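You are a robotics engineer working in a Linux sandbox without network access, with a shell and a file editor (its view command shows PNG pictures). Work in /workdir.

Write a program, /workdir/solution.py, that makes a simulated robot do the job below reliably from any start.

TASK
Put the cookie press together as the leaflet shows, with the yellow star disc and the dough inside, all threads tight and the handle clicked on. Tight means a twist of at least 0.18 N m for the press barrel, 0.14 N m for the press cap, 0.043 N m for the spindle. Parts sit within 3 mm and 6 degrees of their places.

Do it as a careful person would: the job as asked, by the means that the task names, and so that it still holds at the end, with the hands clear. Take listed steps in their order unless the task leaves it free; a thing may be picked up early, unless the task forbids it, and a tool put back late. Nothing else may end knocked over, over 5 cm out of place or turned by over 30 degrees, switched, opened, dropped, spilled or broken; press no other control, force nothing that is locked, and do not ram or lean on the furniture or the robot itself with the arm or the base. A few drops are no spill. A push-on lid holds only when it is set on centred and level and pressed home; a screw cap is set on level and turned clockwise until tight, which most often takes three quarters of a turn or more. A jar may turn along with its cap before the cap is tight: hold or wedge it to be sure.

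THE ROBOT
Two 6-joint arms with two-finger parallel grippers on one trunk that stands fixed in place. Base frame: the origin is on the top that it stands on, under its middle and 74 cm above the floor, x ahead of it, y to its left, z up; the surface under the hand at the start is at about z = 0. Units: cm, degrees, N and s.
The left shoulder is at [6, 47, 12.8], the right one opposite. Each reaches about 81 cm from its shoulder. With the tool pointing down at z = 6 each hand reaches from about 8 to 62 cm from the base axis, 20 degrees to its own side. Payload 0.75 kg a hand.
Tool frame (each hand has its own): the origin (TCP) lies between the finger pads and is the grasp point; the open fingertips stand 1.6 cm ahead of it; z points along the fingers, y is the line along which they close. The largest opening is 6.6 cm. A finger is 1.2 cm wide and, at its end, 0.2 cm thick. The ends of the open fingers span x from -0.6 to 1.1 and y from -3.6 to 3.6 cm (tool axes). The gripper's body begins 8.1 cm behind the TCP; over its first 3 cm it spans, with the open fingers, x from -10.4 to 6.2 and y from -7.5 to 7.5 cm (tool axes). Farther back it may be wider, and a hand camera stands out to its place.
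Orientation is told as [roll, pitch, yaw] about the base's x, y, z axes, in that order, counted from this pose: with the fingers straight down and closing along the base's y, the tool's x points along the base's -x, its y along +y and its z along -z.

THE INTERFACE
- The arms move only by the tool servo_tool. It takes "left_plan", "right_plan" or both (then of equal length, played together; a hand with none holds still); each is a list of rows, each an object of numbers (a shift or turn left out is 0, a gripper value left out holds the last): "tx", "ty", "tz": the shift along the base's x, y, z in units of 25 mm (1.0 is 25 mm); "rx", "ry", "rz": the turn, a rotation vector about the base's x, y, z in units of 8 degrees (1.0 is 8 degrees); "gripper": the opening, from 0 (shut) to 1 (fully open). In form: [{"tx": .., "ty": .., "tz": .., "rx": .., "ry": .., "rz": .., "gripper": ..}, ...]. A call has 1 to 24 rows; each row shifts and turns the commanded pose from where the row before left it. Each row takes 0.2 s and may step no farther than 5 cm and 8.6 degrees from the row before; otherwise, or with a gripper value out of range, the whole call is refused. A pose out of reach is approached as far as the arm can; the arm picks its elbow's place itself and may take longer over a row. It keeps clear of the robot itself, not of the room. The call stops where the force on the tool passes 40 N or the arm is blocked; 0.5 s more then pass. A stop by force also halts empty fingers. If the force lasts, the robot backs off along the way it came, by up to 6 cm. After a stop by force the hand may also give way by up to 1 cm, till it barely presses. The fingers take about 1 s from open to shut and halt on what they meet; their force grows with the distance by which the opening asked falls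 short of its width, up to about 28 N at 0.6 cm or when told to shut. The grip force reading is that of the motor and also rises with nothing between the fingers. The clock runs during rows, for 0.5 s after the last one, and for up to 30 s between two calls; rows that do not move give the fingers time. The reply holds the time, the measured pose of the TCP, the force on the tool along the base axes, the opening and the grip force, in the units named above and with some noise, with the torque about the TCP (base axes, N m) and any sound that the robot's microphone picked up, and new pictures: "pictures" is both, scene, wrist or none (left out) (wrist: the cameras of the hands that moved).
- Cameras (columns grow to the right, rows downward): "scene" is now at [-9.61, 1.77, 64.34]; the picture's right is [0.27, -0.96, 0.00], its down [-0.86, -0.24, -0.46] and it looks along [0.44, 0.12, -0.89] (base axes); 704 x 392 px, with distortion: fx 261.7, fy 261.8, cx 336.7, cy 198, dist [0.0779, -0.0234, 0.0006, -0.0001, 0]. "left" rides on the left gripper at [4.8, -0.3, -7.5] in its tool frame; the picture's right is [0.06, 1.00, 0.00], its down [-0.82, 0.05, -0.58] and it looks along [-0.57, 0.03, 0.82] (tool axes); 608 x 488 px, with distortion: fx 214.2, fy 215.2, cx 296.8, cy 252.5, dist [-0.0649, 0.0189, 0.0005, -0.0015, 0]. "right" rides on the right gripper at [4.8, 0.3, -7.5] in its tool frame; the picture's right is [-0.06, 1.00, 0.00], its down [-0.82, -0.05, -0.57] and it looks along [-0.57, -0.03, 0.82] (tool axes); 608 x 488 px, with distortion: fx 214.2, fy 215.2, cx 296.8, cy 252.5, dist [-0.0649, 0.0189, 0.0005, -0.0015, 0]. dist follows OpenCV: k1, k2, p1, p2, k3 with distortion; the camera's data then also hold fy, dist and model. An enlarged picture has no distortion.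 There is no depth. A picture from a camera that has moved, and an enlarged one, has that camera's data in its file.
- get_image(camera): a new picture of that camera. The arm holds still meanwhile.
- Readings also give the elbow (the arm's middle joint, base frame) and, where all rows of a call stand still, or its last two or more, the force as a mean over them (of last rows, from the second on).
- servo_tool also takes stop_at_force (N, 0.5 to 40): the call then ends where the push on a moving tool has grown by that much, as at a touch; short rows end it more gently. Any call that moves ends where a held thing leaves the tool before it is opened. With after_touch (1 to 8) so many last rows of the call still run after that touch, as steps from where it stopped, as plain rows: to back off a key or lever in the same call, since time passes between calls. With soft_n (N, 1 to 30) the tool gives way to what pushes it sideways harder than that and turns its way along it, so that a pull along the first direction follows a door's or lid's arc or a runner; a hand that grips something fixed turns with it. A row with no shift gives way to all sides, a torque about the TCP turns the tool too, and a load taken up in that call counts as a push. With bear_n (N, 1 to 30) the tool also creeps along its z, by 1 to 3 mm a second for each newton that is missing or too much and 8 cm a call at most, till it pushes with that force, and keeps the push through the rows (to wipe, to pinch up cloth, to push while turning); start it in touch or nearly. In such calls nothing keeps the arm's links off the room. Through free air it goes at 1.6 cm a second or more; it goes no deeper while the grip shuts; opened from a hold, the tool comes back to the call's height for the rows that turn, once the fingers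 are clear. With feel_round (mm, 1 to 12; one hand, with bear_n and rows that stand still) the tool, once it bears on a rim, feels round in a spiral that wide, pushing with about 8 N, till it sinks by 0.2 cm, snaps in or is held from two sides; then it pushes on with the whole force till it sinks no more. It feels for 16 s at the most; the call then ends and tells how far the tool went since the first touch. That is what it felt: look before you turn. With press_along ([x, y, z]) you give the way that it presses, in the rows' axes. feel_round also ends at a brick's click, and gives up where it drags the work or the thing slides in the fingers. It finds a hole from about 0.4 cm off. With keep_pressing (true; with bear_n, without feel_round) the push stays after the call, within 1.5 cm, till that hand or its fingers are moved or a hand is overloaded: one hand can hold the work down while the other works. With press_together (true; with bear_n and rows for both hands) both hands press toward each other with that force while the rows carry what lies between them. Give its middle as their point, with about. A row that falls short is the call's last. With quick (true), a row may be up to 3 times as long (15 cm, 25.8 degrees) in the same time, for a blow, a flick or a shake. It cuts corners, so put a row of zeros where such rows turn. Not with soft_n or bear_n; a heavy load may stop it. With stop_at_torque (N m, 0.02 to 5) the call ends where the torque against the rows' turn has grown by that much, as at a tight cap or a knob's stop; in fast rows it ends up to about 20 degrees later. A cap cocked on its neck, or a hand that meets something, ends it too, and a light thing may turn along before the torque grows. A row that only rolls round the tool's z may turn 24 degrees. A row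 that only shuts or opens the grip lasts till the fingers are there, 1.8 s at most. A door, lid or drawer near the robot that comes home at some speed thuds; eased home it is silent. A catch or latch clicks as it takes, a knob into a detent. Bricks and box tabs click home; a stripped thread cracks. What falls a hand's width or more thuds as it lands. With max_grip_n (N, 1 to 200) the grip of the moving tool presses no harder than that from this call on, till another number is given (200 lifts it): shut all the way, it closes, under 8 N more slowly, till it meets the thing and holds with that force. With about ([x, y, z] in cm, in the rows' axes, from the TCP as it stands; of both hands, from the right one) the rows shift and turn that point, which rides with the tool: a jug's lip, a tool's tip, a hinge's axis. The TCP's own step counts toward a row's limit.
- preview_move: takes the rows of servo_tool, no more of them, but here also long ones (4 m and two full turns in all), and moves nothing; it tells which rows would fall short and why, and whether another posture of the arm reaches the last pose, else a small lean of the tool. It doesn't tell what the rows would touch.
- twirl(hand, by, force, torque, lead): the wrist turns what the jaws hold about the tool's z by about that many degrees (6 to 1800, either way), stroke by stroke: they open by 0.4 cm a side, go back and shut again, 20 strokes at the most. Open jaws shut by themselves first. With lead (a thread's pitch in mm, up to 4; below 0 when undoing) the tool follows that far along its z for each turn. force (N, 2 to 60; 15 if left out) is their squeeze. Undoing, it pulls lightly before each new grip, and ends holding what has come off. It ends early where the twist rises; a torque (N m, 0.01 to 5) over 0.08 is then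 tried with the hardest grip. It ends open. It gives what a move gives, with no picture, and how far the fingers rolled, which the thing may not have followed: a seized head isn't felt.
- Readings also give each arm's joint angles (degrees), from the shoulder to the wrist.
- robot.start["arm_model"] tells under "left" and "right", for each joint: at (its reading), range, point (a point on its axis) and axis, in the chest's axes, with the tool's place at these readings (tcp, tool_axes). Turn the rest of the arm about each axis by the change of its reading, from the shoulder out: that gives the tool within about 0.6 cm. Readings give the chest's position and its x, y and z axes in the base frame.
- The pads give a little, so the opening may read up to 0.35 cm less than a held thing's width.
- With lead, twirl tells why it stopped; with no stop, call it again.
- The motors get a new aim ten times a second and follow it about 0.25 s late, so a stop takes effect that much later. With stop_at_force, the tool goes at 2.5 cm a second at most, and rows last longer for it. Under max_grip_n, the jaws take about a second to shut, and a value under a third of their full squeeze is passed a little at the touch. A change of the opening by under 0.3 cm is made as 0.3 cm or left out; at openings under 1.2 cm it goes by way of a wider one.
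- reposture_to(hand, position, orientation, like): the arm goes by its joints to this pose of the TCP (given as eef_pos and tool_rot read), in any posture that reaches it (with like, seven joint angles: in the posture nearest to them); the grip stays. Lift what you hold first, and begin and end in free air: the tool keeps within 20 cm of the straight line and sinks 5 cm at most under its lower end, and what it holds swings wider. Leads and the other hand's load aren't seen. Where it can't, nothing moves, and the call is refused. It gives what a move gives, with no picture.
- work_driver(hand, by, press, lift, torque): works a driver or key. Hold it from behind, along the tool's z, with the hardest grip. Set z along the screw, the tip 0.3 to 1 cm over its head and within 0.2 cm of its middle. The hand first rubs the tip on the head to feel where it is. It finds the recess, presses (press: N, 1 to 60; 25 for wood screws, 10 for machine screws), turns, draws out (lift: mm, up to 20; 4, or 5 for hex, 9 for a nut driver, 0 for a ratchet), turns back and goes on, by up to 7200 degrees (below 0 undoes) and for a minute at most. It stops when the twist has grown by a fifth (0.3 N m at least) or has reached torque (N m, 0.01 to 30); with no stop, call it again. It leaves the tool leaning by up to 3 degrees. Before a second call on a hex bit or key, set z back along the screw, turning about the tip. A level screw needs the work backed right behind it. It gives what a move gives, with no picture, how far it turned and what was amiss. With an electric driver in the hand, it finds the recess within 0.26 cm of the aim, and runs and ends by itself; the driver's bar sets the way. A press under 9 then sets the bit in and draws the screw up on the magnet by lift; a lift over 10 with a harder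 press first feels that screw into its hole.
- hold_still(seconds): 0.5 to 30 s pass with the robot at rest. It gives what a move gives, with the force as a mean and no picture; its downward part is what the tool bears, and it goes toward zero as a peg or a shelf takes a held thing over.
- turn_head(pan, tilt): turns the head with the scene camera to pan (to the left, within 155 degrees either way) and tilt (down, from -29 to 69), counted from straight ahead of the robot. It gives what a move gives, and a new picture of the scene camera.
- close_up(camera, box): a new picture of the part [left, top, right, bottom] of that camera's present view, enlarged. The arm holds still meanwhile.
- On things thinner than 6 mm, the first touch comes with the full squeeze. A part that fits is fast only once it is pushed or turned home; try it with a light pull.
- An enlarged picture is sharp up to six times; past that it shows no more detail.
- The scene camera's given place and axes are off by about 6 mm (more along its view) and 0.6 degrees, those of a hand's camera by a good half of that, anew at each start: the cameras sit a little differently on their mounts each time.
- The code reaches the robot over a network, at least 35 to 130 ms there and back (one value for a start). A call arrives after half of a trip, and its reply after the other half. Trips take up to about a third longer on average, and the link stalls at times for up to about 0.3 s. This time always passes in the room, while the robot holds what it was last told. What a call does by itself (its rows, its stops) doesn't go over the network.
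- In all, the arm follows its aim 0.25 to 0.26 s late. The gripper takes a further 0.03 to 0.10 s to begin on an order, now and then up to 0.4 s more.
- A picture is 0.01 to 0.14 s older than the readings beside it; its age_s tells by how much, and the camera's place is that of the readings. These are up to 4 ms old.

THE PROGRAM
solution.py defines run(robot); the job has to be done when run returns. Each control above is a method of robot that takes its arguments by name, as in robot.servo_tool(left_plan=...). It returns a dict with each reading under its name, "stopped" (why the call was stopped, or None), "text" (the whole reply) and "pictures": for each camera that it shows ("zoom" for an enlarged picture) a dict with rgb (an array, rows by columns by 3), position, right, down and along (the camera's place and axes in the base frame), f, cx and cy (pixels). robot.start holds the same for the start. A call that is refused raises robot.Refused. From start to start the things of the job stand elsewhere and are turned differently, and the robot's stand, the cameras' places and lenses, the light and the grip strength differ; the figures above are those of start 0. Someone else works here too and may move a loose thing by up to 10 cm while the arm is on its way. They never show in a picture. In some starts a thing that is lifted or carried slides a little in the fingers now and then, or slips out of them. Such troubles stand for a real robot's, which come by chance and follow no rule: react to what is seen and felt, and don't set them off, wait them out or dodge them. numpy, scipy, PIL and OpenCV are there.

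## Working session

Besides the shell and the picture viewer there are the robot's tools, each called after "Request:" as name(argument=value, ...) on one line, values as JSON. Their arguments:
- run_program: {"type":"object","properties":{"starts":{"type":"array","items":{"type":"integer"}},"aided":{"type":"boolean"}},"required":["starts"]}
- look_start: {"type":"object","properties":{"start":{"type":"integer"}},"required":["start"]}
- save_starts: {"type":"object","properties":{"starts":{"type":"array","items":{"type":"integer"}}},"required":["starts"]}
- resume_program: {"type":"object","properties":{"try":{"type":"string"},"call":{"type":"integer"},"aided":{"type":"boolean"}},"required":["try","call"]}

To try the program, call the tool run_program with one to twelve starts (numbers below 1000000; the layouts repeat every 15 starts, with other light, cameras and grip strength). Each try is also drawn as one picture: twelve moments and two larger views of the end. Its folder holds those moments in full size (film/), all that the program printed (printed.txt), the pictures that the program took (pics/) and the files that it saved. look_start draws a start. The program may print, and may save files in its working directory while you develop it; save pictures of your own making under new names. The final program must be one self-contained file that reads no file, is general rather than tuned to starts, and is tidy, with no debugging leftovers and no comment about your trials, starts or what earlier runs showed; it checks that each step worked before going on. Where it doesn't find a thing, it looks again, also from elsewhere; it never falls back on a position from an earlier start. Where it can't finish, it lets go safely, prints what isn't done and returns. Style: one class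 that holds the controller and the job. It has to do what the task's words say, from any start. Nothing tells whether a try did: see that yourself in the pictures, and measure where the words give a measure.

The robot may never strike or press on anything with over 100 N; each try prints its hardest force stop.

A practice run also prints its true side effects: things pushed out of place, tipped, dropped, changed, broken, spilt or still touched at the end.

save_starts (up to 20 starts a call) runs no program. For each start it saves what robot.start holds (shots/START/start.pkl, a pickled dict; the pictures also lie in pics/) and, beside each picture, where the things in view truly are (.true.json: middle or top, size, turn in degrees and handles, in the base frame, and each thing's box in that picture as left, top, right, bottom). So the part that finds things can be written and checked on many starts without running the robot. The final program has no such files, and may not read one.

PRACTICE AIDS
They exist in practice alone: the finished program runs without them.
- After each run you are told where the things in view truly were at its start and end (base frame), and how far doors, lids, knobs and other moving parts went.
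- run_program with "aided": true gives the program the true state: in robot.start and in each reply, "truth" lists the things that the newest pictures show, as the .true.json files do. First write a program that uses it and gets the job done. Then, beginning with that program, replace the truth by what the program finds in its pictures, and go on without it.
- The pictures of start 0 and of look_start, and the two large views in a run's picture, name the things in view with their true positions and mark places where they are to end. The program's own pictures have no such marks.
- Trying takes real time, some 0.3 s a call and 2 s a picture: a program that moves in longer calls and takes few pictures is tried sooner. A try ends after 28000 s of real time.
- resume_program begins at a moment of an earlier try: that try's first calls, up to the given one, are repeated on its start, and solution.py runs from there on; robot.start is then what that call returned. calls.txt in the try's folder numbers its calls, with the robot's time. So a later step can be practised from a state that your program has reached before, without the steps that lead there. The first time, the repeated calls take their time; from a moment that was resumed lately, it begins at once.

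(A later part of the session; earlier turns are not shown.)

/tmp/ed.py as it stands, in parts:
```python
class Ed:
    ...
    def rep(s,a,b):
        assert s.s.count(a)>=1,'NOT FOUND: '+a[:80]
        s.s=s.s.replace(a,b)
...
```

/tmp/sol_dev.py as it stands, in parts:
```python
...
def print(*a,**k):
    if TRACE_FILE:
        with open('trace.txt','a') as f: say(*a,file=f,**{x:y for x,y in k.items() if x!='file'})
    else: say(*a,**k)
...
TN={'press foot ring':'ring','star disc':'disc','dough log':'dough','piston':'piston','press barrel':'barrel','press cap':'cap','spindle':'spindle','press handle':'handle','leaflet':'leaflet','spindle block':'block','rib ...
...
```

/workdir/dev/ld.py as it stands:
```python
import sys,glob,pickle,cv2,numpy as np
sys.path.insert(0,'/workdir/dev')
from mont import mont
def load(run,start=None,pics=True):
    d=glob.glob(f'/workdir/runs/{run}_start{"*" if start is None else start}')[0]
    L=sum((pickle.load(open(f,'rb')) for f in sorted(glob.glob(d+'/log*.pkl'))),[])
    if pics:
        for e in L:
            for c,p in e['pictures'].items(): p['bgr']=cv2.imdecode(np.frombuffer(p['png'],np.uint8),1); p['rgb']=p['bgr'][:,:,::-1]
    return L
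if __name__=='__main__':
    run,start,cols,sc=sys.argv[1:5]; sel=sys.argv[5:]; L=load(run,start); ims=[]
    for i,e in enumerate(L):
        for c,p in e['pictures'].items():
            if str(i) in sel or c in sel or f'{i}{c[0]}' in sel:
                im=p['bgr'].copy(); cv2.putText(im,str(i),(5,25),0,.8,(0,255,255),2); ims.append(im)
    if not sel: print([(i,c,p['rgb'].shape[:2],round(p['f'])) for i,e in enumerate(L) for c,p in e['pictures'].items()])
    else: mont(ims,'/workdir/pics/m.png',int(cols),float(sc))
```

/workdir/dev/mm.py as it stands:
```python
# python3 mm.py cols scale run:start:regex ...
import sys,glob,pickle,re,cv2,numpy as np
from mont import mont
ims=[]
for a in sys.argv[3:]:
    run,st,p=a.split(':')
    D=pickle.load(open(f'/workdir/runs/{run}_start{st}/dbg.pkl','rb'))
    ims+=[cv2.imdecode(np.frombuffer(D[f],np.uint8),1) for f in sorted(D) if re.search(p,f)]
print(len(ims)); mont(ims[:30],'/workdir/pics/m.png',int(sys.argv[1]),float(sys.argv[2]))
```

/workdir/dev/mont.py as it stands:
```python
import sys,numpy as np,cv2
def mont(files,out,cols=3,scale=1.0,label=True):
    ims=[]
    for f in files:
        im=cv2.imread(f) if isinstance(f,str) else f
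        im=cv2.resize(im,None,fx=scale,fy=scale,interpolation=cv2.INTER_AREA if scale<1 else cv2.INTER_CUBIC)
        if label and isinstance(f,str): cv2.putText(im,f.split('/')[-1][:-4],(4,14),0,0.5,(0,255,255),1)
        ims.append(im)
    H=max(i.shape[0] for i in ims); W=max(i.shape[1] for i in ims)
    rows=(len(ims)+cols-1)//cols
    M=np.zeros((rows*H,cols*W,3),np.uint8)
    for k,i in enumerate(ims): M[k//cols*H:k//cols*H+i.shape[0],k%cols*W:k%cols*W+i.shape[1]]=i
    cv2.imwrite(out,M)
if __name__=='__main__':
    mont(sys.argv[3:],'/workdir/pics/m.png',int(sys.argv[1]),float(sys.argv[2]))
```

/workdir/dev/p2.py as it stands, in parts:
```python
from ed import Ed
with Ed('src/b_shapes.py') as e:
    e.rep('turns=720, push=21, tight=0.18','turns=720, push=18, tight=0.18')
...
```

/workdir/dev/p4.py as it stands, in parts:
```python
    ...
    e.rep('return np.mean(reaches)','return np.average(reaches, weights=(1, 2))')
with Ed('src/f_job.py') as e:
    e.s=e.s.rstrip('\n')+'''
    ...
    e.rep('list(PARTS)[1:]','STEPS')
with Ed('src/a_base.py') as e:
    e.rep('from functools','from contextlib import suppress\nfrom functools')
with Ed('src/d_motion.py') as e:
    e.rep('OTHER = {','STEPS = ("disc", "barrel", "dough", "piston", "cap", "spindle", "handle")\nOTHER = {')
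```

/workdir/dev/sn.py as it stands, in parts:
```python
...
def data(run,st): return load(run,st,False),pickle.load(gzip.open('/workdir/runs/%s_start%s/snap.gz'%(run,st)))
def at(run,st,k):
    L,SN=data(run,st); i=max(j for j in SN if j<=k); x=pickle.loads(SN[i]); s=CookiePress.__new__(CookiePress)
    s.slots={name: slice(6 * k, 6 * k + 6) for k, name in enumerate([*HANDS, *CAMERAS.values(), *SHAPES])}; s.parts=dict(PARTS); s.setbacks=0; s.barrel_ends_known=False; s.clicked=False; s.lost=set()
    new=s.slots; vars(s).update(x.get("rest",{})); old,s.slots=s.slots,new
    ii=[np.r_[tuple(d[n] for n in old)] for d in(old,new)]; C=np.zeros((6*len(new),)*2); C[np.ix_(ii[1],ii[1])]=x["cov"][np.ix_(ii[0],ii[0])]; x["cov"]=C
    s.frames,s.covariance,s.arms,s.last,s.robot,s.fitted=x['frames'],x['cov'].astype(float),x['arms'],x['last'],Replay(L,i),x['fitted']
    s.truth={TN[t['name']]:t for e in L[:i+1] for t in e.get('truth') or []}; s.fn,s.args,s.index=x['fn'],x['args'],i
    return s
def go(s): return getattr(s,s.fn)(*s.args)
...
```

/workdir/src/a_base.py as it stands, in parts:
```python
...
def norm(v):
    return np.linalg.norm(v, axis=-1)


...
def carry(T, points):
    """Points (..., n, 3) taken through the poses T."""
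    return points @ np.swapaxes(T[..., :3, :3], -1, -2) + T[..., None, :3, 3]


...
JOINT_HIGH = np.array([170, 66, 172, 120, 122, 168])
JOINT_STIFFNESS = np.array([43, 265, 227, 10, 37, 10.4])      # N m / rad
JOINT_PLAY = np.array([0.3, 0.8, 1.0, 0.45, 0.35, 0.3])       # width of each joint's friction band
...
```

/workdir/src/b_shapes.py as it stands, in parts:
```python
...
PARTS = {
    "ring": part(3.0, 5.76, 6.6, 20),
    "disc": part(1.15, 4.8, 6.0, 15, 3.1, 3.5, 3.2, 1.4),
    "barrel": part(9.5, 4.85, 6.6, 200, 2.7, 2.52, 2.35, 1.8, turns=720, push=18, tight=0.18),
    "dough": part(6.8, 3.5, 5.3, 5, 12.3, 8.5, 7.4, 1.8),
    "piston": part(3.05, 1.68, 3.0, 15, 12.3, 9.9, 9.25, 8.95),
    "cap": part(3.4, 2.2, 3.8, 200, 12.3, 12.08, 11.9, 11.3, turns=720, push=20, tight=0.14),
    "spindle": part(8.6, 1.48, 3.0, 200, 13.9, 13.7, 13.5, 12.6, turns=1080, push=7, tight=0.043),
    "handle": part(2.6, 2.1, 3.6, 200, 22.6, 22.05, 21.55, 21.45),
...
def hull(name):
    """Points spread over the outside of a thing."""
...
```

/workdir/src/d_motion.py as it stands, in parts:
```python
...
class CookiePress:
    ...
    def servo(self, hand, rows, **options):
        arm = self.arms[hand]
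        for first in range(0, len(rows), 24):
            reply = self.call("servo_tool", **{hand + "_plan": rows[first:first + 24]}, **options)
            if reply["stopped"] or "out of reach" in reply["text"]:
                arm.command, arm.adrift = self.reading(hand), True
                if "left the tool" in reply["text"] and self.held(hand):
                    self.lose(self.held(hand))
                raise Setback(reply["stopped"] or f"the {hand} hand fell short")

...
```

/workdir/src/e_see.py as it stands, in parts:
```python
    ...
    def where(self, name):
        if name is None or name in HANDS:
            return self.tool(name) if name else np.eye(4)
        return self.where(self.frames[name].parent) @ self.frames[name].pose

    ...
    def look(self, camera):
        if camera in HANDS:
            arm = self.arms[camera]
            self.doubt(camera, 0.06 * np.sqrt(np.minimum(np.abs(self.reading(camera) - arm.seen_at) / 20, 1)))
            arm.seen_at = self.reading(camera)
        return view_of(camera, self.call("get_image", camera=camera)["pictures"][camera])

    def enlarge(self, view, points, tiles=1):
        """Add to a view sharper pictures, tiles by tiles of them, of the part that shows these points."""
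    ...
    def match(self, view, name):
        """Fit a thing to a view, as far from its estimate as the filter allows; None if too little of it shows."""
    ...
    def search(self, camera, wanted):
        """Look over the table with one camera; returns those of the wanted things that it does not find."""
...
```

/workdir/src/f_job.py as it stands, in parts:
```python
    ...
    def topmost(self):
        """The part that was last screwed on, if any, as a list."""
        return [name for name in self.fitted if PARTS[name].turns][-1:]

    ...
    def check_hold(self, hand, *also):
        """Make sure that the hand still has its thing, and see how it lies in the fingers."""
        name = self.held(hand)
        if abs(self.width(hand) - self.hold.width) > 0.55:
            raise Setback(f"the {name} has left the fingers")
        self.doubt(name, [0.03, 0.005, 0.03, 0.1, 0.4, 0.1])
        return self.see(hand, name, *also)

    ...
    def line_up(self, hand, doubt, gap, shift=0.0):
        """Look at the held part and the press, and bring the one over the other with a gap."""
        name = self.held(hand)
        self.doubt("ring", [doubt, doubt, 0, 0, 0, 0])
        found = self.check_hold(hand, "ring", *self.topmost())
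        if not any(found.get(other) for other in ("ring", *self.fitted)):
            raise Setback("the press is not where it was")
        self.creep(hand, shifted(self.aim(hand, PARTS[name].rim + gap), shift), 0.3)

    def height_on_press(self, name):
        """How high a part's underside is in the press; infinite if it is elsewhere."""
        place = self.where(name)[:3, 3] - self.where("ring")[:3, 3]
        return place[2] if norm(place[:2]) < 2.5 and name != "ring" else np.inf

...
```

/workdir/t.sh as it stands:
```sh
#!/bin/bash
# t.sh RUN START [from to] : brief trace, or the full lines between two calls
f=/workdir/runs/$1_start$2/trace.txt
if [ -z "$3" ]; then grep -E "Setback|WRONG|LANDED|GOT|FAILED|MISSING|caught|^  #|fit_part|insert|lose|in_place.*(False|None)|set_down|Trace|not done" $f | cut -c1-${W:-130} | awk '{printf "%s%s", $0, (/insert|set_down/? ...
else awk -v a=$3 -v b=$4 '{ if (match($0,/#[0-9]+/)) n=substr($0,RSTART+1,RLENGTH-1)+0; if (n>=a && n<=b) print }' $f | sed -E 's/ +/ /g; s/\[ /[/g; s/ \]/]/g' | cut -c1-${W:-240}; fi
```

Request:
run_program(starts=[45,47,48,50,51,52], aided=true)

```text
start 45: the program ran to its end; ended at 1065 s after 1068 calls; force stops 0; side effects: none; picture: runs/053_start45/film.png
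truly, at the start (base frame, cm): press foot ring middle [16.3, 6.3, 1.4], turned -105.0 degrees; star disc middle [-0.5, 21.3, 2.4], turned -69.0 degrees; dough log middle [11.2, 30.2, 3.6], turned -85.0 degrees; piston middle [19.3, -5.3, 1.4], turned -88.0 degrees; press barrel middle [19.2, 19.3, 2.5], turned -171.0 degrees; press cap middle [4.5, -26.0, 1.3], turned -122.0 degrees; spindle middle [18.4, -12.6, 5.8], turned -94.0 degrees; press handle middle [30.5, -0.5, 1.2], turned -127.0 degrees; dough saucer middle [20.5, 33.0, 0.4], turned -90.0 degrees; leaflet middle [47.1, -15.8, 13.3], turned -90.0 degrees; flower disc middle [-0.6, 29.1, 2.4], turned -89.0 degrees; spindle block middle [18.4, -12.6, 1.8], turned -94.0 degrees
truly, at the end (base frame, cm): press foot ring middle [11.3, -3.3, 1.4], turned 86.0 degrees; star disc middle [11.3, -3.2, 1.6], turned 172.0 degrees; dough log middle [11.4, -3.2, 5.4], turned -154.0 degrees; piston middle [11.3, -3.2, 10.3], turned 154.0 degrees; press barrel middle [11.3, -3.3, 7.0], turned 124.0 degrees; press cap middle [11.3, -3.3, 12.6], turned -37.0 degrees; spindle middle [11.3, -3.3, 17.6], turned 69.0 degrees; press handle middle [11.3, -3.3, 22.6], turned -110.0 degrees; dough saucer middle [20.5, 33.0, 0.4], turned -90.0 degrees; flower disc middle [-0.6, 29.1, 2.4], turned -89.0 degrees; disc board middle [-0.5, 21.3, 1.1], turned -89.0 degrees; spindle block middle [18.4, -12.7, 1.8], turned -94.0 degrees
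cpu 130 calls 1069

start 47: the program ran to its end; ended at 1091 s after 1057 calls; force stops 0; side effects: none; picture: runs/053_start47/film.png
truly, at the start (base frame, cm): press foot ring middle [12.8, -2.9, 1.4], turned -146.0 degrees; star disc middle [2.4, 22.5, 2.4], turned -61.0 degrees; dough log middle [12.9, 14.5, 3.6], turned -16.0 degrees; piston middle [12.4, -29.6, 1.4], turned 55.0 degrees; press barrel middle [34.0, 11.2, 2.5], turned 44.0 degrees; press cap middle [19.8, -44.3, 1.3], turned -5.0 degrees; spindle middle [17.2, -16.7, 5.8], turned -82.0 degrees; press handle middle [20.9, -34.4, 1.2], turned -118.0 degrees; leaflet middle [45.7, -30.0, 13.3], turned -81.0 degrees; spindle block middle [17.2, -16.7, 1.8], turned -82.0 degrees; dough saucer middle [20.5, 33.0, 0.4], turned -90.0 degrees; ribbon disc middle [3.7, 14.8, 2.4], turned -41.0 degrees; disc board middle [2.4, 22.5, 1.1], turned -81.0 degrees; flower disc middle [1.2, 30.2, 2.4], turned -81.0 degrees
truly, at the end (base frame, cm): press foot ring middle [14.8, -4.3, 1.4], turned 40.0 degrees; star disc middle [14.9, -4.3, 1.6], turned 143.0 degrees; dough log middle [14.9, -4.4, 5.4], turned -61.0 degrees; piston middle [14.9, -4.4, 10.3], turned 18.0 degrees; press barrel middle [14.8, -4.3, 7.0], turned -139.0 degrees; press cap middle [14.8, -4.3, 12.6], turned 174.0 degrees; spindle middle [14.8, -4.3, 17.6], turned 62.0 degrees; press handle middle [14.8, -4.3, 22.6], turned 31.0 degrees; dough saucer middle [20.5, 33.0, 0.4], turned -90.0 degrees; leaflet middle [45.7, -30.0, 13.3], turned -81.0 degrees; flower disc middle [1.2, 30.2, 2.4], turned -81.0 degrees; spindle block middle [17.2, -16.6, 1.8], turned -82.0 degrees; disc board middle [2.4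, 22.5, 1.1], turned -81.0 degrees; ribbon disc middle [3.7, 14.8, 2.4], turned -41.0 degrees
cpu 138 calls 1058

start 48: the program ran to its end; ended at 1287 s after 1264 calls; force stops 0; side effects: none; picture: runs/053_start48/film.png
truly, at the start (base frame, cm): press foot ring middle [18.4, -1.5, 1.4], turned 106.0 degrees; star disc middle [14.3, 19.5, 2.4], turned -66.0 degrees; dough log middle [21.5, 21.7, 2.0], turned 152.0 degrees; piston middle [2.3, -26.7, 1.4], turned 66.0 degrees; press barrel middle [30.1, 9.2, 2.5], turned -82.0 degrees; press cap middle [17.3, -34.0, 1.3], turned -45.0 degrees; spindle middle [19.5, -20.0, 5.8], turned -90.0 degrees; press handle middle [11.4, -14.2, 1.2], turned -115.0 degrees; leaflet middle [40.5, -32.3, 13.3], turned -72.0 degrees; dough saucer middle [27.6, 32.9, 0.4], turned -87.0 degrees; spindle block middle [19.5, -20.0, 1.8], turned -90.0 degrees; ribbon disc middle [14.8, 11.7, 2.4], turned -46.0 degrees; flower disc middle [13.8, 27.3, 2.4], turned -86.0 degrees; disc board middle [14.3, 19.5, 1.1], turned -86.0 degrees
truly, at the end (base frame, cm): press foot ring middle [19.5, -2.8, 1.4], turned -54.0 degrees; star disc middle [19.5, -2.9, 1.6], turned 136.0 degrees; dough log middle [19.6, -2.8, 5.4], turned 56.0 degrees; piston middle [19.5, -2.8, 10.3], turned -34.0 degrees; press barrel middle [19.5, -2.8, 7.0], turned 79.0 degrees; press cap middle [19.5, -2.8, 12.6], turned -91.0 degrees; spindle middle [19.5, -2.8, 17.6], turned -1.0 degrees; press handle middle [19.5, -2.8, 22.6], turned -129.0 degrees; leaflet middle [40.5, -32.3, 13.3], turned -72.0 degrees; dough saucer middle [27.6, 32.9, 0.4], turned -87.0 degrees; flower disc middle [13.8, 27.3, 2.4], turned -86.0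 degrees; spindle block middle [19.5, -20.0, 1.8], turned -90.0 degrees; disc board middle [14.3, 19.5, 1.1], turned -86.0 degrees; ribbon disc middle [14.8, 11.7, 2.4], turned -46.0 degrees
cpu 198 calls 1265

start 50: the program ran to its end; ended at 1030 s after 967 calls; force stops 0; side effects: none; picture: runs/053_start50/film.png
truly, at the start (base frame, cm): press foot ring middle [0.2, -13.5, 1.4], turned 174.0 degrees; star disc middle [-0.8, 22.1, 2.4], turned -71.0 degrees; dough log middle [36.5, 33.0, 3.6], turned 110.0 degrees; piston middle [25.9, -29.0, 1.4], turned 50.0 degrees; press barrel middle [14.6, 12.5, 2.5], turned 135.0 degrees; press cap middle [-0.3, -30.1, 1.3], turned 67.0 degrees; spindle middle [13.0, -20.8, 5.8], turned -86.0 degrees; press handle middle [27.6, -4.6, 1.2], turned 73.0 degrees; leaflet middle [45.1, -18.5, 13.3], turned -91.0 degrees; spindle block middle [13.0, -20.8, 1.8], turned -86.0 degrees; dough saucer middle [20.5, 33.0, 0.4], turned -90.0 degrees; ribbon disc middle [-0.9, 14.3, 2.4], turned -51.0 degrees; disc board middle [-0.8, 22.1, 1.1], turned -91.0 degrees; flower disc middle [-0.6, 29.9, 2.4], turned -91.0 degrees
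truly, at the end (base frame, cm): press foot ring middle [10.9, -3.3, 1.4], turned 9.0 degrees; star disc middle [10.9, -3.3, 1.6], turned 152.0 degrees; dough log middle [10.9, -3.1, 5.4], turned 37.0 degrees; piston middle [10.9, -3.2, 10.3], turned 72.0 degrees; press barrel middle [10.9, -3.3, 7.0], turned 131.0 degrees; press cap middle [10.9, -3.3, 12.6], turned 42.0 degrees; spindle middle [10.9, -3.3, 17.6], turned 6.0 degrees; press handle middle [10.9, -3.3, 22.6], turned 89.0 degrees; dough saucer middle [20.5, 33.0, 0.4], turned -90.0 degrees; flower disc middle [-0.6, 29.9, 2.4], turned -91.0 degrees; spindle block middle [13.0, -20.8, 1.8], turned -86.0 degrees; leaflet middle [45.1, -18.5, 13.3], turned -91.0 degrees; disc board middle [-0.8, 22.1, 1.1], turned -91.0 degrees
cpu 93 calls 968

start 51: the program ran to its end; ended at 1090 s after 1019 calls; force stops 0; side effects: none; picture: runs/053_start51/film.png
truly, at the start (base frame, cm): press foot ring middle [27.4, 11.3, 1.4], turned 144.0 degrees; star disc middle [-4.3, 20.3, 2.4], turned -79.0 degrees; dough log middle [15.6, 22.4, 2.0], turned -23.0 degrees; piston middle [11.9, -32.2, 1.4], turned -33.0 degrees; press barrel middle [14.4, 14.2, 2.5], turned -175.0 degrees; press cap middle [-6.0, -26.4, 1.3], turned -83.0 degrees; spindle middle [17.3, -15.2, 5.8], turned -95.0 degrees; press handle middle [7.0, -21.8, 1.2], turned 34.0 degrees; leaflet middle [34.5, -29.6, 13.3], turned -94.0 degrees; dough saucer middle [18.9, 33.1, 0.4], turned -102.0 degrees
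truly, at the end (base frame, cm): press foot ring middle [13.4, -2.5, 1.4], turned -19.0 degrees; star disc middle [13.4, -2.5, 1.6], turned 176.0 degrees; dough log middle [13.5, -2.5, 5.4], turned 151.0 degrees; piston middle [13.5, -2.5, 10.3], turned -84.0 degrees; press barrel middle [13.4, -2.5, 7.0], turned -39.0 degrees; press cap middle [13.4, -2.5, 12.6], turned -69.0 degrees; spindle middle [13.4, -2.5, 17.6], turned 34.0 degrees; press handle middle [13.4, -2.5, 22.6], turned 32.0 degrees; leaflet middle [34.5, -29.6, 13.3], turned -94.0 degrees; dough saucer middle [18.9, 33.1, 0.4], turned -102.0 degrees; flower disc middle [-3.1, 28.0, 2.4], turned -99.0 degrees; spindle block middle [17.2, -15.4, 1.8], turned -95.0 degrees
cpu 117 calls 1020

start 52: the program ran to its end; ended at 1100 s after 1095 calls; force stops 0; side effects: none; picture: runs/053_start52/film.png
truly, at the start (base frame, cm): press foot ring middle [21.5, -12.8, 1.4], turned 102.0 degrees; star disc middle [8.8, 17.6, 2.4], turned -66.0 degrees; dough log middle [27.0, 20.8, 3.6], turned -8.0 degrees; piston middle [24.5, -31.8, 1.4], turned 1.0 degrees; press barrel middle [32.0, 8.1, 2.5], turned -36.0 degrees; press cap middle [5.4, -28.9, 1.3], turned 80.0 degrees; spindle middle [9.3, -13.4, 5.8], turned -104.0 degrees; press handle middle [22.5, -40.7, 1.2], turned 8.0 degrees; leaflet middle [41.6, -31.3, 13.3], turned -85.0 degrees; ribbon disc middle [9.4, 9.8, 2.4], turned -46.0 degrees; dough saucer middle [20.5, 33.0, 0.4], turned -90.0 degrees; disc board middle [8.8, 17.6, 1.1], turned -86.0 degrees; spindle block middle [9.3, -13.4, 1.8], turned -104.0 degrees; flower disc middle [8.3, 25.4, 2.4], turned -86.0 degrees
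truly, at the end (base frame, cm): press foot ring middle [12.2, -2.6, 1.4], turned -23.0 degrees; star disc middle [12.4, -2.6, 1.6], turned 133.0 degrees; dough log middle [12.4, -2.6, 5.4], turned -82.0 degrees; piston middle [12.2, -2.6, 10.3], turned -7.0 degrees; press barrel middle [12.2, -2.6, 7.0], turned -119.0 degrees; press cap middle [12.2, -2.6, 12.6], turned 22.0 degrees; spindle middle [12.2, -2.6, 17.6], turned -12.0 degrees; press handle middle [12.2, -2.6, 22.6], turned 70.0 degrees; dough saucer middle [20.5, 33.0, 0.4], turned -90.0 degrees; leaflet middle [41.6, -31.3, 13.3], turned -85.0 degrees; flower disc middle [8.3, 25.4, 2.4], turned -86.0 degrees; disc board middle [8.8, 17.6, 1.1], turned -86.0 degrees
cpu 118 calls 1096
```

```bash
cd /workdir; cat > dev/sm.py <<'EOF'
import sys,re,glob,numpy as np
for d in sorted(glob.glob('/workdir/runs/%s_start*'%sys.argv[1])):
    tw=[];o=d.split('start')[1]+':'
    for l in open(d+'/trace.txt'):
        if m:=re.search(r'roll\(\w+,(\d+),0\).* F (-?\d+) tw (-?[\d.]+)',l): tw.append((int(m[1]),float(m[3])))
        if m:=re.search(r'fit_part\((\w+)',l):
            if tw: a=np.array(tw); o+=' %s %d deg base %.2f end %s;'%(m[1][:3],a[:,0].sum(),np.percentile(a[:,1],20),a[-3:,1])
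            tw=[]
        if 'heard' in l: o+=' [%s]'%re.sub(r' servo_tool: heard:','',l.strip())[:30]
        if 'Setback' in l or 'Trace' in l or 'WRONG' in l or 'caught' in l: o+='\n   '+l.strip()[:110]+' '
    print(o)
EOF
python3 dev/sm.py 053
```

```text
45:
   Setback: the piston is not where it was. 
   #442 caught(left) True  bar 840 deg base 0.07 end [0.31 0.34 0.39]; cap 801 deg base 0.05 end [0.2  0.28 0.35]; spi 1091 deg base 0.02 end [0.02 0.02 0.24]; [#1056 snap]
47: bar 871 deg base 0.05 end [0.25 0.31 0.33];
   Setback: the piston is not where it was.  cap 773 deg base 0.04 end [0.1  0.36 0.37];
   #803 caught(right) False  spi 1096 deg base 0.02 end [0.02 0.07 0.11];
   Setback: the press is not where it was.  [#1045 snap]
48:
   #189 tell_ends(left) ends [0.24 0.26 0.23 0.31 0.25 0.32 0.25 0.31] WRONG END 
   Setback: stopped in row 5 (left hand): the held thing left the tool; the commanded pose is now the measured on 
   #313 tell_ends(left) ends [0.22 0.29 0.22 0.3  0.26 0.31 0.25 0.31] WRONG END [6s] 
   Setback: the left hand fell short. 
   Setback: the left hand fell short. 
   Setback: the left hand fell short. 
   Setback: the left hand fell short. 
   Setback: the left hand fell short. 
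   #446 caught(left) True  bar 829 deg base 0.04 end [0.37 0.44 0.46]; cap 767 deg base 0.10 end [0.15 0.33 0.42];
   #966 caught(right) False 
   #998 caught(right) False  spi 1122 deg base 0.03 end [0.01 0.14 0.25];
   Setback: the handle is not where it was. 
   #1228 caught(right) False  [#1252 snap]
50: bar 874 deg base 0.07 end [0.29 0.31 0.34]; cap 734 deg base 0.06 end [0.06 0.13 0.37]; spi 1091 deg base 0.03 end [0.05 0.11 0.17]; [#955 snap]
51: bar 806 deg base 0.10 end [0.39 0.45 0.46];
   Setback: the cap is not where it was.  cap 771 deg base 0.06 end [0.09 0.21 0.36]; spi 1127 deg base 0.03 end [0.09 0.06 0.16]; [#1007 snap]
52: bar 839 deg base 0.04 end [0.21 0.29 0.41]; cap 767 deg base 0.06 end [0.06 0.25 0.47]; spi 1092 deg base 0.01 end [-0.03  0.08  0.13]; [#1083 snap]
```

View /workdir/runs/053_start48/film.png

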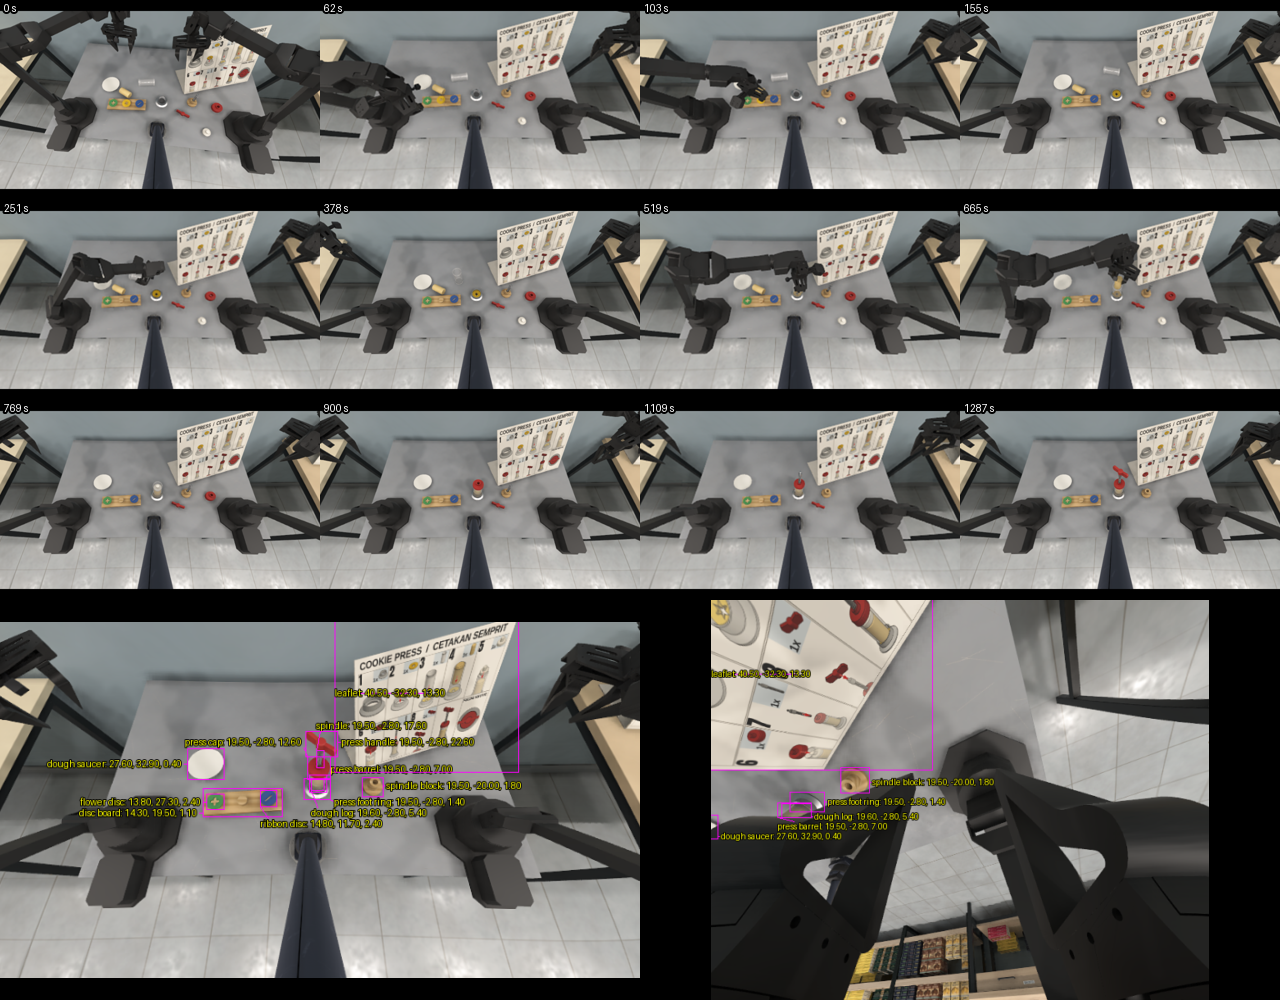

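```bash
cd /workdir; W=170 ./t.sh 053 48 340 450 | grep -v "^#[0-9]* creep" | head -50; cd dev; python3 - <<'EOF'
from ld import load
L=load('053','48',False)
for i,e in enumerate(L):
    if 'out of reach' in e['text'] and e['name']=='servo_tool': print(i,e['text'][:230].replace('\n',' | '),e['left_joint angles'])
print([(i,t['tilt'],t['yaw']) for i,e in enumerate(L) for t in e.get('truth') or [] if 'barrel' in t['name']][::25])
EOF
```

```text
#340 approach(left,2) to [27.97 9.85 5.26] lean 53 q [-70. 51. 54. 28. 120. -146.] 
#342 observe(left,barrel) blu+ dou+ gre+ sau+ bar+ | barrel err [-0.51 0.23 -0.02] tilt 1.3/1 inhand [-0.05 0.01 0.28] [-46.44 -0.08] 
#354 bear(left,0) tcp [27.98 9.72 5.33] j6 -147 F 2 tw -0.05 w 4.82 
 #358 servo_tool: left hand out of reach, approached as far as the arm can: row 5 (row 5: joint 5 at its end (1 is at the shoulder); short by 0.9 cm and 0.0 degrees)
Setback: the left hand fell short.
 #360 servo_tool: left hand out of reach, approached as far as the arm can: row 2 (row 2: joint 5 at its end (1 is at the shoulder); short by 0.8 cm and 0.0 degrees)
Setback: the left hand fell short.
 #362 servo_tool: left hand out of reach, approached as far as the arm can: row 2 (row 2: joint 5 at its end (1 is at the shoulder); short by 0.8 cm and 0.0 degrees)
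Setback: the left hand fell short.
 #364 servo_tool: left hand out of reach, approached as far as the arm can: row 2 (row 2: joint 5 at its end (1 is at the shoulder); short by 0.8 cm and 0.0 degrees)
Setback: the left hand fell short.
 #366 servo_tool: left hand out of reach, approached as far as the arm can: row 2 (row 2: joint 5 at its end (1 is at the shoulder); short by 0.8 cm and 0.0 degrees)
Setback: the left hand fell short.
#377 survey() green disc[-0.8 0. 0.] tilt 0/0 blue disc[-0.6 0.1 0.] tilt 0/0 saucer[-0.8 0.1 -0.1] tilt 0/0 dough[-0.7 0. -0.] tilt 90/90 barrel[-0.5 0.1 -0.1] tilt 0/0 
#377 choose_site() [17.9 -1.51 -0.] 
#381 approach(left,6) to [27.96 9.93 9.5] lean 0 q [-59. 15. 85. -0. 80. 120.] 
#383 observe(left,barrel) blu+ rin+ sau+ blo+ bar+ | barrel err [-0.53 0.13 -0.06] tilt 0.0/0 
#386 observe(left,barrel) blu+ rin+ sau+ han+ bar+ | barrel err [-0.53 0.13 -0.06] tilt 0.0/0 
#397 observe(left,barrel) blu+ rin+ sau+ han+ bar+ | barrel err [-0.52 0.14 -0.06] tilt 0.0/0 
#398 grip(left,barrel) tcp [28. 10. 9.28] j6 119 F 2 tw 0.01 w 4.90 
#401 observe(left,barrel) blu+ sau+ han+ bar+ | barrel err [-0.46 0.15 0.01] tilt 0.4/0 inhand [-0.02 0. -0.22] [0.03 -0.14] 
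#401 take(barrel) [5s]
#404 approach(left,1) to [17.88 -1.51 12.18] lean 0 q [-76. 30. 65. 0. 85. -76.] 
#407 observe(left,ring,barrel) blu+ han+ spi+ blo+ rin+ bar+ | ring err [-0.48 0.01 -0.05] tilt 0.1/0 | barrel err [-0.49 0.05 0.04] tilt 0.3/0 inhand [-0.02 0. -0.24] [0
#418 observe(left,ring,barrel) han+ blu+ spi+ blo+ rin+ bar+ | ring err [-0.48 0.02 -0.05] tilt 0.1/0 | barrel err [-0.43 0.04 0.08] tilt 2.0/2 inhand [-0.01 0. -0.24] [0
#431 bear(left,6) tcp [18.06 -2.21 11.79] j6 -77 F 12 tw -0.02 w 4.90 
#433 observe(left,barrel) han+ blu+ blo+ dou+ bar+ | barrel err [-0.43 0.02 -0.01] tilt 1.7/2 inhand [-0.01 0. -0.24] [-0.16 -0.2] 
#438 observe(left,ring) han+ spi+ blu+ blo+ rin+ | ring err [-0.39 0.09 -0.11] tilt 1.4/3 
#446 caught(left) True 
#446 insert(left,barrel) height 2.57 true [18.6, -2.3, 7.8] [5s]
#447 bear(left,9) tcp [18.12 -2.44 11.81] j6 -77 F 11 tw 0.01 w 4.90 
#448 roll(left,66,0) tcp [18.41 -2.29 11.65] j6 -12 F 9 tw 0.05 w 4.90 
#449 roll(left,66,0) tcp [18.74 -2.29 11.55] j6 55 F 10 tw 0.06 w 4.90 
#450 roll(left,66,0) tcp [18.51 -2.44 11.51] j6 121 F 8 tw 0.04 w 4.90 
358 time_s: 362.3 | left_eef_pos: [28.18, 8.77, 10.23] | left_tool_rot: [-11.1, -52.2, 91.1] | left_contact_force: [1.8, -3.9, -6.6] | left_wrist_torque: [-0.46, -0.04, -0.22] | left_gripper_width: 6.6 | left_grip_force: 0.0 | left_joint angles: [7 [70.9, 51.7, 0.0, 46.8, -31.3, 125.5, 148.4]
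360 time_s: 364.1 | left_eef_pos: [28.19, 8.71, 11.21] | left_tool_rot: [-11.4, -51.0, 91.1] | left_contact_force: [2.5, -7.1, -5.6] | left_wrist_torque: [-0.24, -0.05, -0.11] | left_gripper_width: 6.6 | left_grip_force: 0.1 | left_joint angles: [7 [70.9, 50.5, 0.0, 46.7, -31.3, 125.5, 148.2]
362 time_s: 365.9 | left_eef_pos: [28.19, 8.6, 11.83] | left_tool_rot: [-11.3, -50.1, 90.8] | left_contact_force: [2.4, -7.3, -6.2] | left_wrist_torque: [-0.32, -0.06, -0.21] | left_gripper_width: 6.6 | left_grip_force: 0.0 | left_joint angles: [70 [70.9, 49.8, 0.0, 46.4, -31.2, 125.5, 147.8]
364 time_s: 367.7 | left_eef_pos: [28.22, 8.54, 12.67] | left_tool_rot: [-11.5, -49.0, 90.7] | left_contact_force: [4.6, -14.9, -3.1] | left_wrist_torque: [-0.15, 0.07, -0.07] | left_gripper_width: 6.6 | left_grip_force: 0.1 | left_joint angles: [7 [70.9, 48.8, 0.0, 46.2, -31.2, 125.5, 147.4]
366 time_s: 369.5 | left_eef_pos: [28.2, 8.53, 13.37] | left_tool_rot: [-11.5, -48.2, 90.4] | left_contact_force: [2.6, -7.7, -5.4] | left_wrist_torque: [-0.33, 0.02, -0.13] | left_gripper_width: 6.6 | left_grip_force: 0.1 | left_joint angles: [70. [70.9, 47.8, 0.0, 46.2, -31.2, 125.5, 146.9]
[(0, 90, -82.0), (25, 90, -82.0), (50, 90, -82.0), (75, 90, -82.0), (100, 90, -82.0), (125, 90, -82.0), (150, 90, 169.0), (175, 90, 169.0), (200, 90, 169.0), (225, 88, 171.0), (250, 90, 165.0), (275, 90, 170.0), (300, 90, 170.0), (325, 90, 170.0), (350, 0, 67.0), (375, 0, 67.0), (400, 0, 67.0), (425, 2, -115.0), (450, 2, 47.0), (475, 0, 39.0), (500, 0, -157.0), (525, 0, 141.0), (550, 0, 141.0), (575, 0, 141.0), (600, 0, 141.0), (625, 0, 141.0), (650, 0, 141.0), (675, 0, 141.0), (700, 0, 141.0), (725, 0, 141.0), (750, 0, 141.0), (775, 0, 142.0), (800, 0, 142.0), (825, 0, 142.0), (850, 0, 142.0), (875, 0, 140.0), (900,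 0, 117.0), (925, 0, 117.0), (950, 1, 117.0), (975, 0, 117.0), (1000, 0, 117.0), (1025, 0, 111.0), (1050, 0, 111.0), (1075, 0, 110.0), (1100, 0, 78.0), (1125, 0, 78.0), (1150, 0, 78.0), (1175, 0, 78.0), (1200, 0, 78.0), (1225, 0, 79.0), (1250, 0, 79.0)]
```

```bash
cd /workdir; W=170 ./t.sh 053 48 404 446 | grep "creep"; W=150 ./t.sh 053 45 400 445 | cut -c1-150; cd dev; cat tz.py; python3 - <<'EOF'
import pickle,glob
s=pickle.load(open(glob.glob('/workdir/shots/*/start.pkl')[0],'rb'))
m=s['arm_model']['left']; print([j['range'] for j in (m['joints'] if isinstance(m,dict) and 'joints' in m else m)])
EOF
```

```text
#415 creep(left,0) True miss [0.08 -0.11 0.15 -1.98 -0.29] tcp [17.87 -1.7 12.5] j6 -76 F -4 tw -0.03 w 4.90 
#425 creep(left,0) True miss [0.02 0.14 -0.07 -2.08 -0.3] tcp [17.93 -1.96 12.27] j6 -77 F -4 tw -0.02 w 4.90 
#430 creep(left,0) False miss [-0.16 0.42 -0.59 -1.82 0.04] tcp [18.06 -2.2 11.79] j6 -77 F 13 tw -0.02 w 4.90 
#446 creep(left,0) False miss [-0.07 0.04 -0.24 -1.36 0.16] tcp [18.12 -2.46 11.82] j6 -77 F 15 tw -0.04 w 4.90 
#402 creep(left,0) True miss [-0.08 0.06 0.1 -0.79 0.03] tcp [12.11 -2.49 12.76] j6 -153 F 3 tw -0.04 w 4.90 
#405 observe(left,ring,barrel) spi+ blo+ han+ dou+ rin+ bar+ | ring err [0.1 0.07 -0.08] tilt 0.1/0 | barrel err [0.08 0.11 0.03] tilt 0.8/1 inhand [0
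#417 creep(left,0) False miss [0.02 0.34 -0.59 -1.21 -0.28] tcp [12.06 -2.82 11.99] j6 -153 F 16 tw 0.04 w 4.90 
#418 bear(left,6) tcp [12.06 -2.8 11.98] j6 -153 F 12 tw 0.07 w 4.90 
#420 observe(left,barrel) spi+ blo+ han+ dou+ bar+ | barrel err [0.02 0.05 0.07] tilt 1.4/1 inhand [0.06 0. -0.05] [-0.15 -0.46] 
#428 creep(left) True miss [0.03 -0.15 -0.02 -1.12 -0.78] tcp [12.16 -2.83 12.99] j6 -153 F 0 tw -0.02 w 4.90 
#430 observe(left,ring) spi+ blo+ han+ dou+ rin+ | ring err [0.08 0.11 -0.19] tilt 1.2/3 
#442 creep(left,0) True miss [0.12 0.11 -0.12 -1.73 -0.13] tcp [11.95 -3.2 11.88] j6 -153 F 19 tw 0.03 w 4.88 
#442 caught(left) True 
#442 insert(left,barrel) height 2.44 true [11.8, -3.2, 7.7] [7s]
#443 bear(left,9) tcp [11.88 -3.09 11.75] j6 -153 F 27 tw 0.03 w 4.88 
#444 roll(left,66,0) tcp [11.89 -3.13 11.62] j6 -88 F 20 tw 0.08 w 4.90 
#445 roll(left,66,0) tcp [11.85 -3.13 11.48] j6 -22 F 18 tw 0.11 w 4.85 
import sys,pickle
import numpy as np
run,st=sys.argv[1:3]; names=sys.argv[3].split(','); a,b=(int(x) for x in sys.argv[4:6]) if len(sys.argv)>4 else (0,9999)
from ld import load; L=load(run,st,False)
last=None
for i,e in enumerate(L):
    if a<=i<=b and e.get('truth'):
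        o=' '.join('%s %s y%s t%s |'%(t['name'][-6:],t['centre'],t['yaw'],t['tilt']) for t in e['truth'] if any(n in t['name'] for n in names))
        if o and o!=last: print(i,o); last=oTraceback (most recent call last):
  File "<stdin>", line 3, in <module>
TypeError: string indices must be integers, not 'str'
```

```bash
cd /workdir; g(){ W=400 ./t.sh $@ | sed -E 's/observe\([a-z]+,/obs(/; s/ (blu|gre|sau|blo|han|dou|pis)\+//g; s/ j6 -?[0-9]+//; s/ tw.*//' | cut -c1-230; }; g 053 47 780 812; n=$(grep -B1 "press is not" runs/053_start47/trace.txt | head -1 | grep -o "^#[0-9]*" | tr -d '#'); g 053 47 $((n-6)) $n;  echo; g 053 48 940 1012; python3 - <<'EOF'
import pickle,glob
s=pickle.load(open(glob.glob('/workdir/shots/*/start.pkl')[0],'rb'))
m=s['arm_model']['left']; print(m['range'])
EOF
```

```text
#783 obs(ring,cap,spindle) rin+ cap+ spi+ | ring err [-0.01 -0.03 -0.04] tilt 0.0/0 | cap err [-0.02 -0.04 -0.01] tilt 0.1/0 | spindle err [-0.04 -0.05 0.18] tilt 1.8/2 inhand [0.08 -0. -0.04] [0.76 -0.07] 
#794 creep(right,0) False miss [-0.06 0.06 -0.69 3.09 -0.16] tcp [14.43 -4. 22.34] F 17
#795 bear(right,2) tcp [14.43 -4.01 22.34] F 8
#797 obs(spindle) rin+ spi+ | spindle err [-0.02 -0.07 0.13] tilt 2.4/1 inhand [0.11 -0.02 0.03] [0.21 0.39] 
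#803 obs(ring,cap) spi+ rin+ cap+ | ring err [-0.07 -0.03 -0.09] tilt 0.0/0 | cap err [-0.08 -0.03 -0.06] tilt 0.1/0 
#803 caught(right) False 
#807 obs(ring,cap,spindle) rin+ cap+ spi+ | ring err [-0.06 -0.03 -0.05] tilt 0.0/0 | cap err [-0.08 -0.03 -0.02] tilt 0.1/0 | spindle err [-0.04 -0.07 0.17] tilt 2.0/1 inhand [0.12 -0.01 0.05] [-0.07 0.48] 
#937 approach(right,1) to [14.78 -4.36 25.42] lean 0 q [78. 17. 60. 0. 103. -21.] 
#941 obs(ring,spindle,handle) rin? spi? | ring err [-0.02 -0.04 -0.05] tilt 0.0/0 | spindle err [-0.03 -0.05 0.03] tilt 0.1/0 | handle err [-0.06 -0.08 -0.05] tilt 0.5/1 inhand [-0. -0. 0.02] [0.01 -0.08] 
Setback: the press is not where it was.

#941 obs(ring,cap,spindle) rin+ cap+ spi+ | ring err [-0.43 -0.05 -0.03] tilt 0.1/0 | cap err [-0.41 -0.05 -0.04] tilt 0.3/0 | spindle err [-0.43 -0.04 -0.06] tilt 1.5/1 inhand [-0.04 -0.01 -0.13] [0.87 0.05] 
#948 creep(right,0) True miss [-0.15 -0.13 0.12 1.2 -0.51] tcp [18.83 -1.92 22.51] F 3
#952 creep(right,0) False miss [-0.19 0.02 -0.44 1.52 -1.03] tcp [18.95 -2.02 22.02] F 13
#953 bear(right,2) tcp [18.98 -2.17 22.18] F -8
#955 obs(spindle) rin+ spi+ | spindle err [-0.47 -0.05 0.07] tilt 3.3/3 inhand [-0.03 -0.02 -0.18] [2.12 -0.13] 
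#966 obs(ring,cap) spi+ rin+ cap+ | ring err [-0.38 0.01 -0.03] tilt 0.1/0 | cap err [-0.36 -0.01 -0.04] tilt 0.3/0 
#966 caught(right) False 
#970 obs(ring,cap,spindle) rin+ cap+ spi+ | ring err [-0.38 -0. -0.05] tilt 0.0/0 | cap err [-0.36 -0.01 -0.06] tilt 0.3/0 | spindle err [-0.38 -0.1 0.02] tilt 3.9/4 inhand [-0.02 -0.01 -0.14] [2.48 -0.21] 
#977 creep(right,0) True miss [-0.17 0.03 -0.07 -0.35 0.75] tcp [18.8 -2.58 22.68] F 1
#984 creep(right,0) False miss [-0.12 -0.13 -0.54 -1.28 1.06] tcp [18.72 -2.55 22.1] F 17
#985 bear(right,2) tcp [18.75 -2.53 22.11] F 4
#987 obs(spindle) cap+ spi+ | spindle err [-0.43 -0.07 0.13] tilt 1.1/1 inhand [-0. -0.01 -0.22] [3.15 -0.18] 
#998 obs(ring,cap) spi+ rin+ cap+ | ring err [-0.36 -0.06 -0.07] tilt 0.0/0 | cap err [-0.34 -0.06 -0.08] tilt 0.4/0 
#998 caught(right) False 
#1002 obs(ring,cap,spindle) rin+ cap+ spi+ | ring err [-0.35 -0.05 -0.05] tilt 0.0/0 | cap err [-0.34 -0.05 -0.06] tilt 0.3/0 | spindle err [-0.36 -0.09 -0.05] tilt 0.6/1 inhand [-0. -0.03 -0.12] [3.34 -0.18] 
[[-175.0, 175.0], [-104.0, 70.0], [0.0, 0.0], [2.0, 178.0], [-175.0, 175.0], [-105.0, 126.0], [-175.0, 175.0]]
```

```bash
cd /workdir/dev; python3 - <<'EOF'
from sn import *
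import re
for d in sorted(glob.glob('/workdir/runs/046*')+glob.glob('/workdir/runs/053*')):
    run,st=d[-11:-8],d[-2:]; prev=''
    for l in open(d+'/trace.txt'):
        m=re.match(r'#(\d+) observe\(\w+,spindle\)',l)
        if m and 'bear' in prev:
            s=at(run,st,int(m[1])); s.hold=PARTS['spindle']
            try: go(s)
            except Exception as e: print('x'); continue
            L=data(run,st)[0]; t={TN[t['name']]:t for e in L[:int(m[1])+1] for t in e.get('truth') or []}
            p=s.where('spindle')[:3,3]; c=s.where('cap')[:3,3]
            print(st,m[1],'h %.2f off %.2f true %.1f'%(s.height_on_press('spindle'),norm((p-c)[:2]),t['spindle']['centre'][2]-5),end=' | ')
        prev=l
EOF
python3 mm.py 6 0.8 053:47:'094[01].*(ring|spin|cap)'
```

```text
31 858 h 13.52 off 0.06 true 13.6 | 34 1327 h 13.62 off 0.03 true 13.6 | 34 1355 h 13.62 off 0.09 true 13.6 | 38 803 h 13.60 off 0.17 true 13.6 | 45 894 h 13.65 off 0.15 true 13.6 | 47 797 h 13.72 off 0.11 true 13.6 | 47 824 h 13.61 off 0.11 true 13.6 | 48 955 h 13.75 off 0.34 true 13.7 | 48 987 h 13.64 off 0.12 true 13.6 | 48 1018 h 13.58 off 0.11 true 13.6 | 50 803 h 13.63 off 0.03 true 13.6 | 51 852 h 13.50 off 0.08 true 13.5 | 52 940 h 13.55 off 0.24 true 13.6 | 2
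```

```bash
cd /workdir/dev; python3 - <<'EOF'
from ed import Ed
f=[x for x in ('src/a_base.py','src/b_shapes.py') if 'WING =' in open('/workdir/'+x).read()][0]
with Ed(f) as e:
    e.rep("13.9, 13.7, 13.5, 12.6","13.9, 13.8, 13.5, 12.6")
with Ed('src/a_base.py') as e:
    e.rep("JOINT_STIFFNESS =","JOINT_ENDS = np.array([[-174, -103, 12, -174, 5, -174], [174, 69, 177, 174, 125, 174]])\nJOINT_STIFFNESS =")
with Ed('src/d_motion.py') as e:
    e.rep("""        arm = self.arms[hand]
        rows = []
        for step in steps_along""","""        arm, commands, rows = self.arms[hand], np.clip(commands, *JOINT_ENDS), []
        for step in steps_along""")
with Ed('src/f_job.py') as e:
    e.rep("""found = self.check_hold(hand, "ring", *self.topmost())""","""found = self.check_hold(hand, "ring", *["cap"] * (name == "handle"), *self.topmost())""")
from sn import *
s=at('053','47',941); s.hold=PARTS['handle']; v=s.look('right')
for n in ('ring','spindle','handle'): s.enlarge(v,carry(s.where(n),hull(n)))
for n in ('ring','cap','spindle'):
    x=s.match(v,n); print(n,x and (round(x.score,2),round(x.share,2),round(x.seen,2),x.sure))
EOF
cd ..; g(){ W=400 ./t.sh $@ | sed -E 's/observe\([a-z]+,/obs(/; s/ (blu|gre|sau|blo|dou|pis)\+//g; s/ j6 -?[0-9]+//; s/ tw.*//' | cut -c1-230; }; g 053 48 1205 1264;  grep -h "observe(right,ring,spindle,handle" runs/0{46,53}*/trace.txt | sed -E 's/ (blu|gre|sau|blo|dou|pis)\+//g; s/observe[^ ]*//; s/\|.*//' | tr '\n' ' '
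```

```text
ring (np.float64(0.14), np.float64(0.58), np.float64(0.43), np.False_)
cap (np.float64(0.57), np.float64(0.75), np.float64(0.46), np.True_)
spindle None
#1216 creep(right,0) False miss [-0.01 -0.09 -1.3 1.74 -0.66] tcp [19.07 -2.75 25.14] F 21
#1218 obs(handle) cap+ rin+ han+ | handle err [-0.29 -0.01 0.] tilt 1.4/0 inhand [0.08 0. -0.13] [-0.12 -0.44] 
#1225 creep(right) True miss [0.09 -0.05 -0.27 -0.06 -0.29] tcp [18.98 -2.69 26.4] F -7
#1228 obs(ring,spindle) han+ rin+ spi+ | ring err [-0.43 -0.09 -0.11] tilt 0.3/0 | spindle err [-0.41 -0.16 -0.11] tilt 0.3/0 
#1228 caught(right) False 
#1232 obs(ring,spindle,handle) rin+ spi+ han+ | ring err [-0.43 -0.07 -0.05] tilt 0.1/0 | spindle err [-0.39 -0.1 -0.04] tilt 0.2/0 | handle err [-0.28 -0.07 -0.01] tilt 1.0/0 inhand [0.07 -0.01 -0.14] [-0.54 -0.49] 
#1247 creep(right,0) False miss [-0.03 0.02 -0.36 -0.8 -0.15] tcp [19.07 -2.98 23.97] F 16
#1247 insert(right,handle) height 21.51 true [19.4, -2.8, 22.7] [8s]
#1248 bear(right,8) tcp [19.08 -3.02 23.97] F 9
#1249 bear(right,11) tcp [19.1 -3.04 23.97] F 13
#1250 bear(right,14) tcp [19.11 -3.06 23.93] F 20
#1251 bear(right,17) tcp [19.1 -3.05 23.92] F 17
 #1252 servo_tool: heard: snap
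#1252 bear(right,20) tcp [19.04 -3.05 23.83] F 15
#1253 bear(right,0) tcp [19.01 -3.1 23.88] F -5
#1254 mount(right,handle) tcp [19.02 -3.05 23.89] F 5
#1259 obs(ring,handle) rin+ han+ | ring err [-0.41 -0.1 -0.05] tilt 0.1/0 | handle err [-0.38 -0.15 -0.02] tilt 0.1/0 
#1259 in_place(handle,right) True 
#1259 fit_part(handle) [12s]
#972   rin+ spi? han+  #984   rin+ spi? han+  #1478   rin+ spi? han+  #1485   rin+ spi? han+  #922   rin+ spi+ han+  #935   rin+ spi+ han+  #1023   rin+ spi? han+  #1035   rin+ spi? han+  #941   rin? spi? han+  #1012   rin+ spi? han+  #1024   rin+ spi? han+  #1130   rin+ spi+ han!  #1192   rin+ spi+ han+  #1203   rin+ spi+ han+  #1232   rin+ spi+ han+  #926   rin+ spi? han+  #938   rin+ spi+ han+  #973   rin+ spi+ han+  #985   rin+ spi+ han+  #1049   rin+ spi+ han+  #1060   rin+ spi? han+  
```

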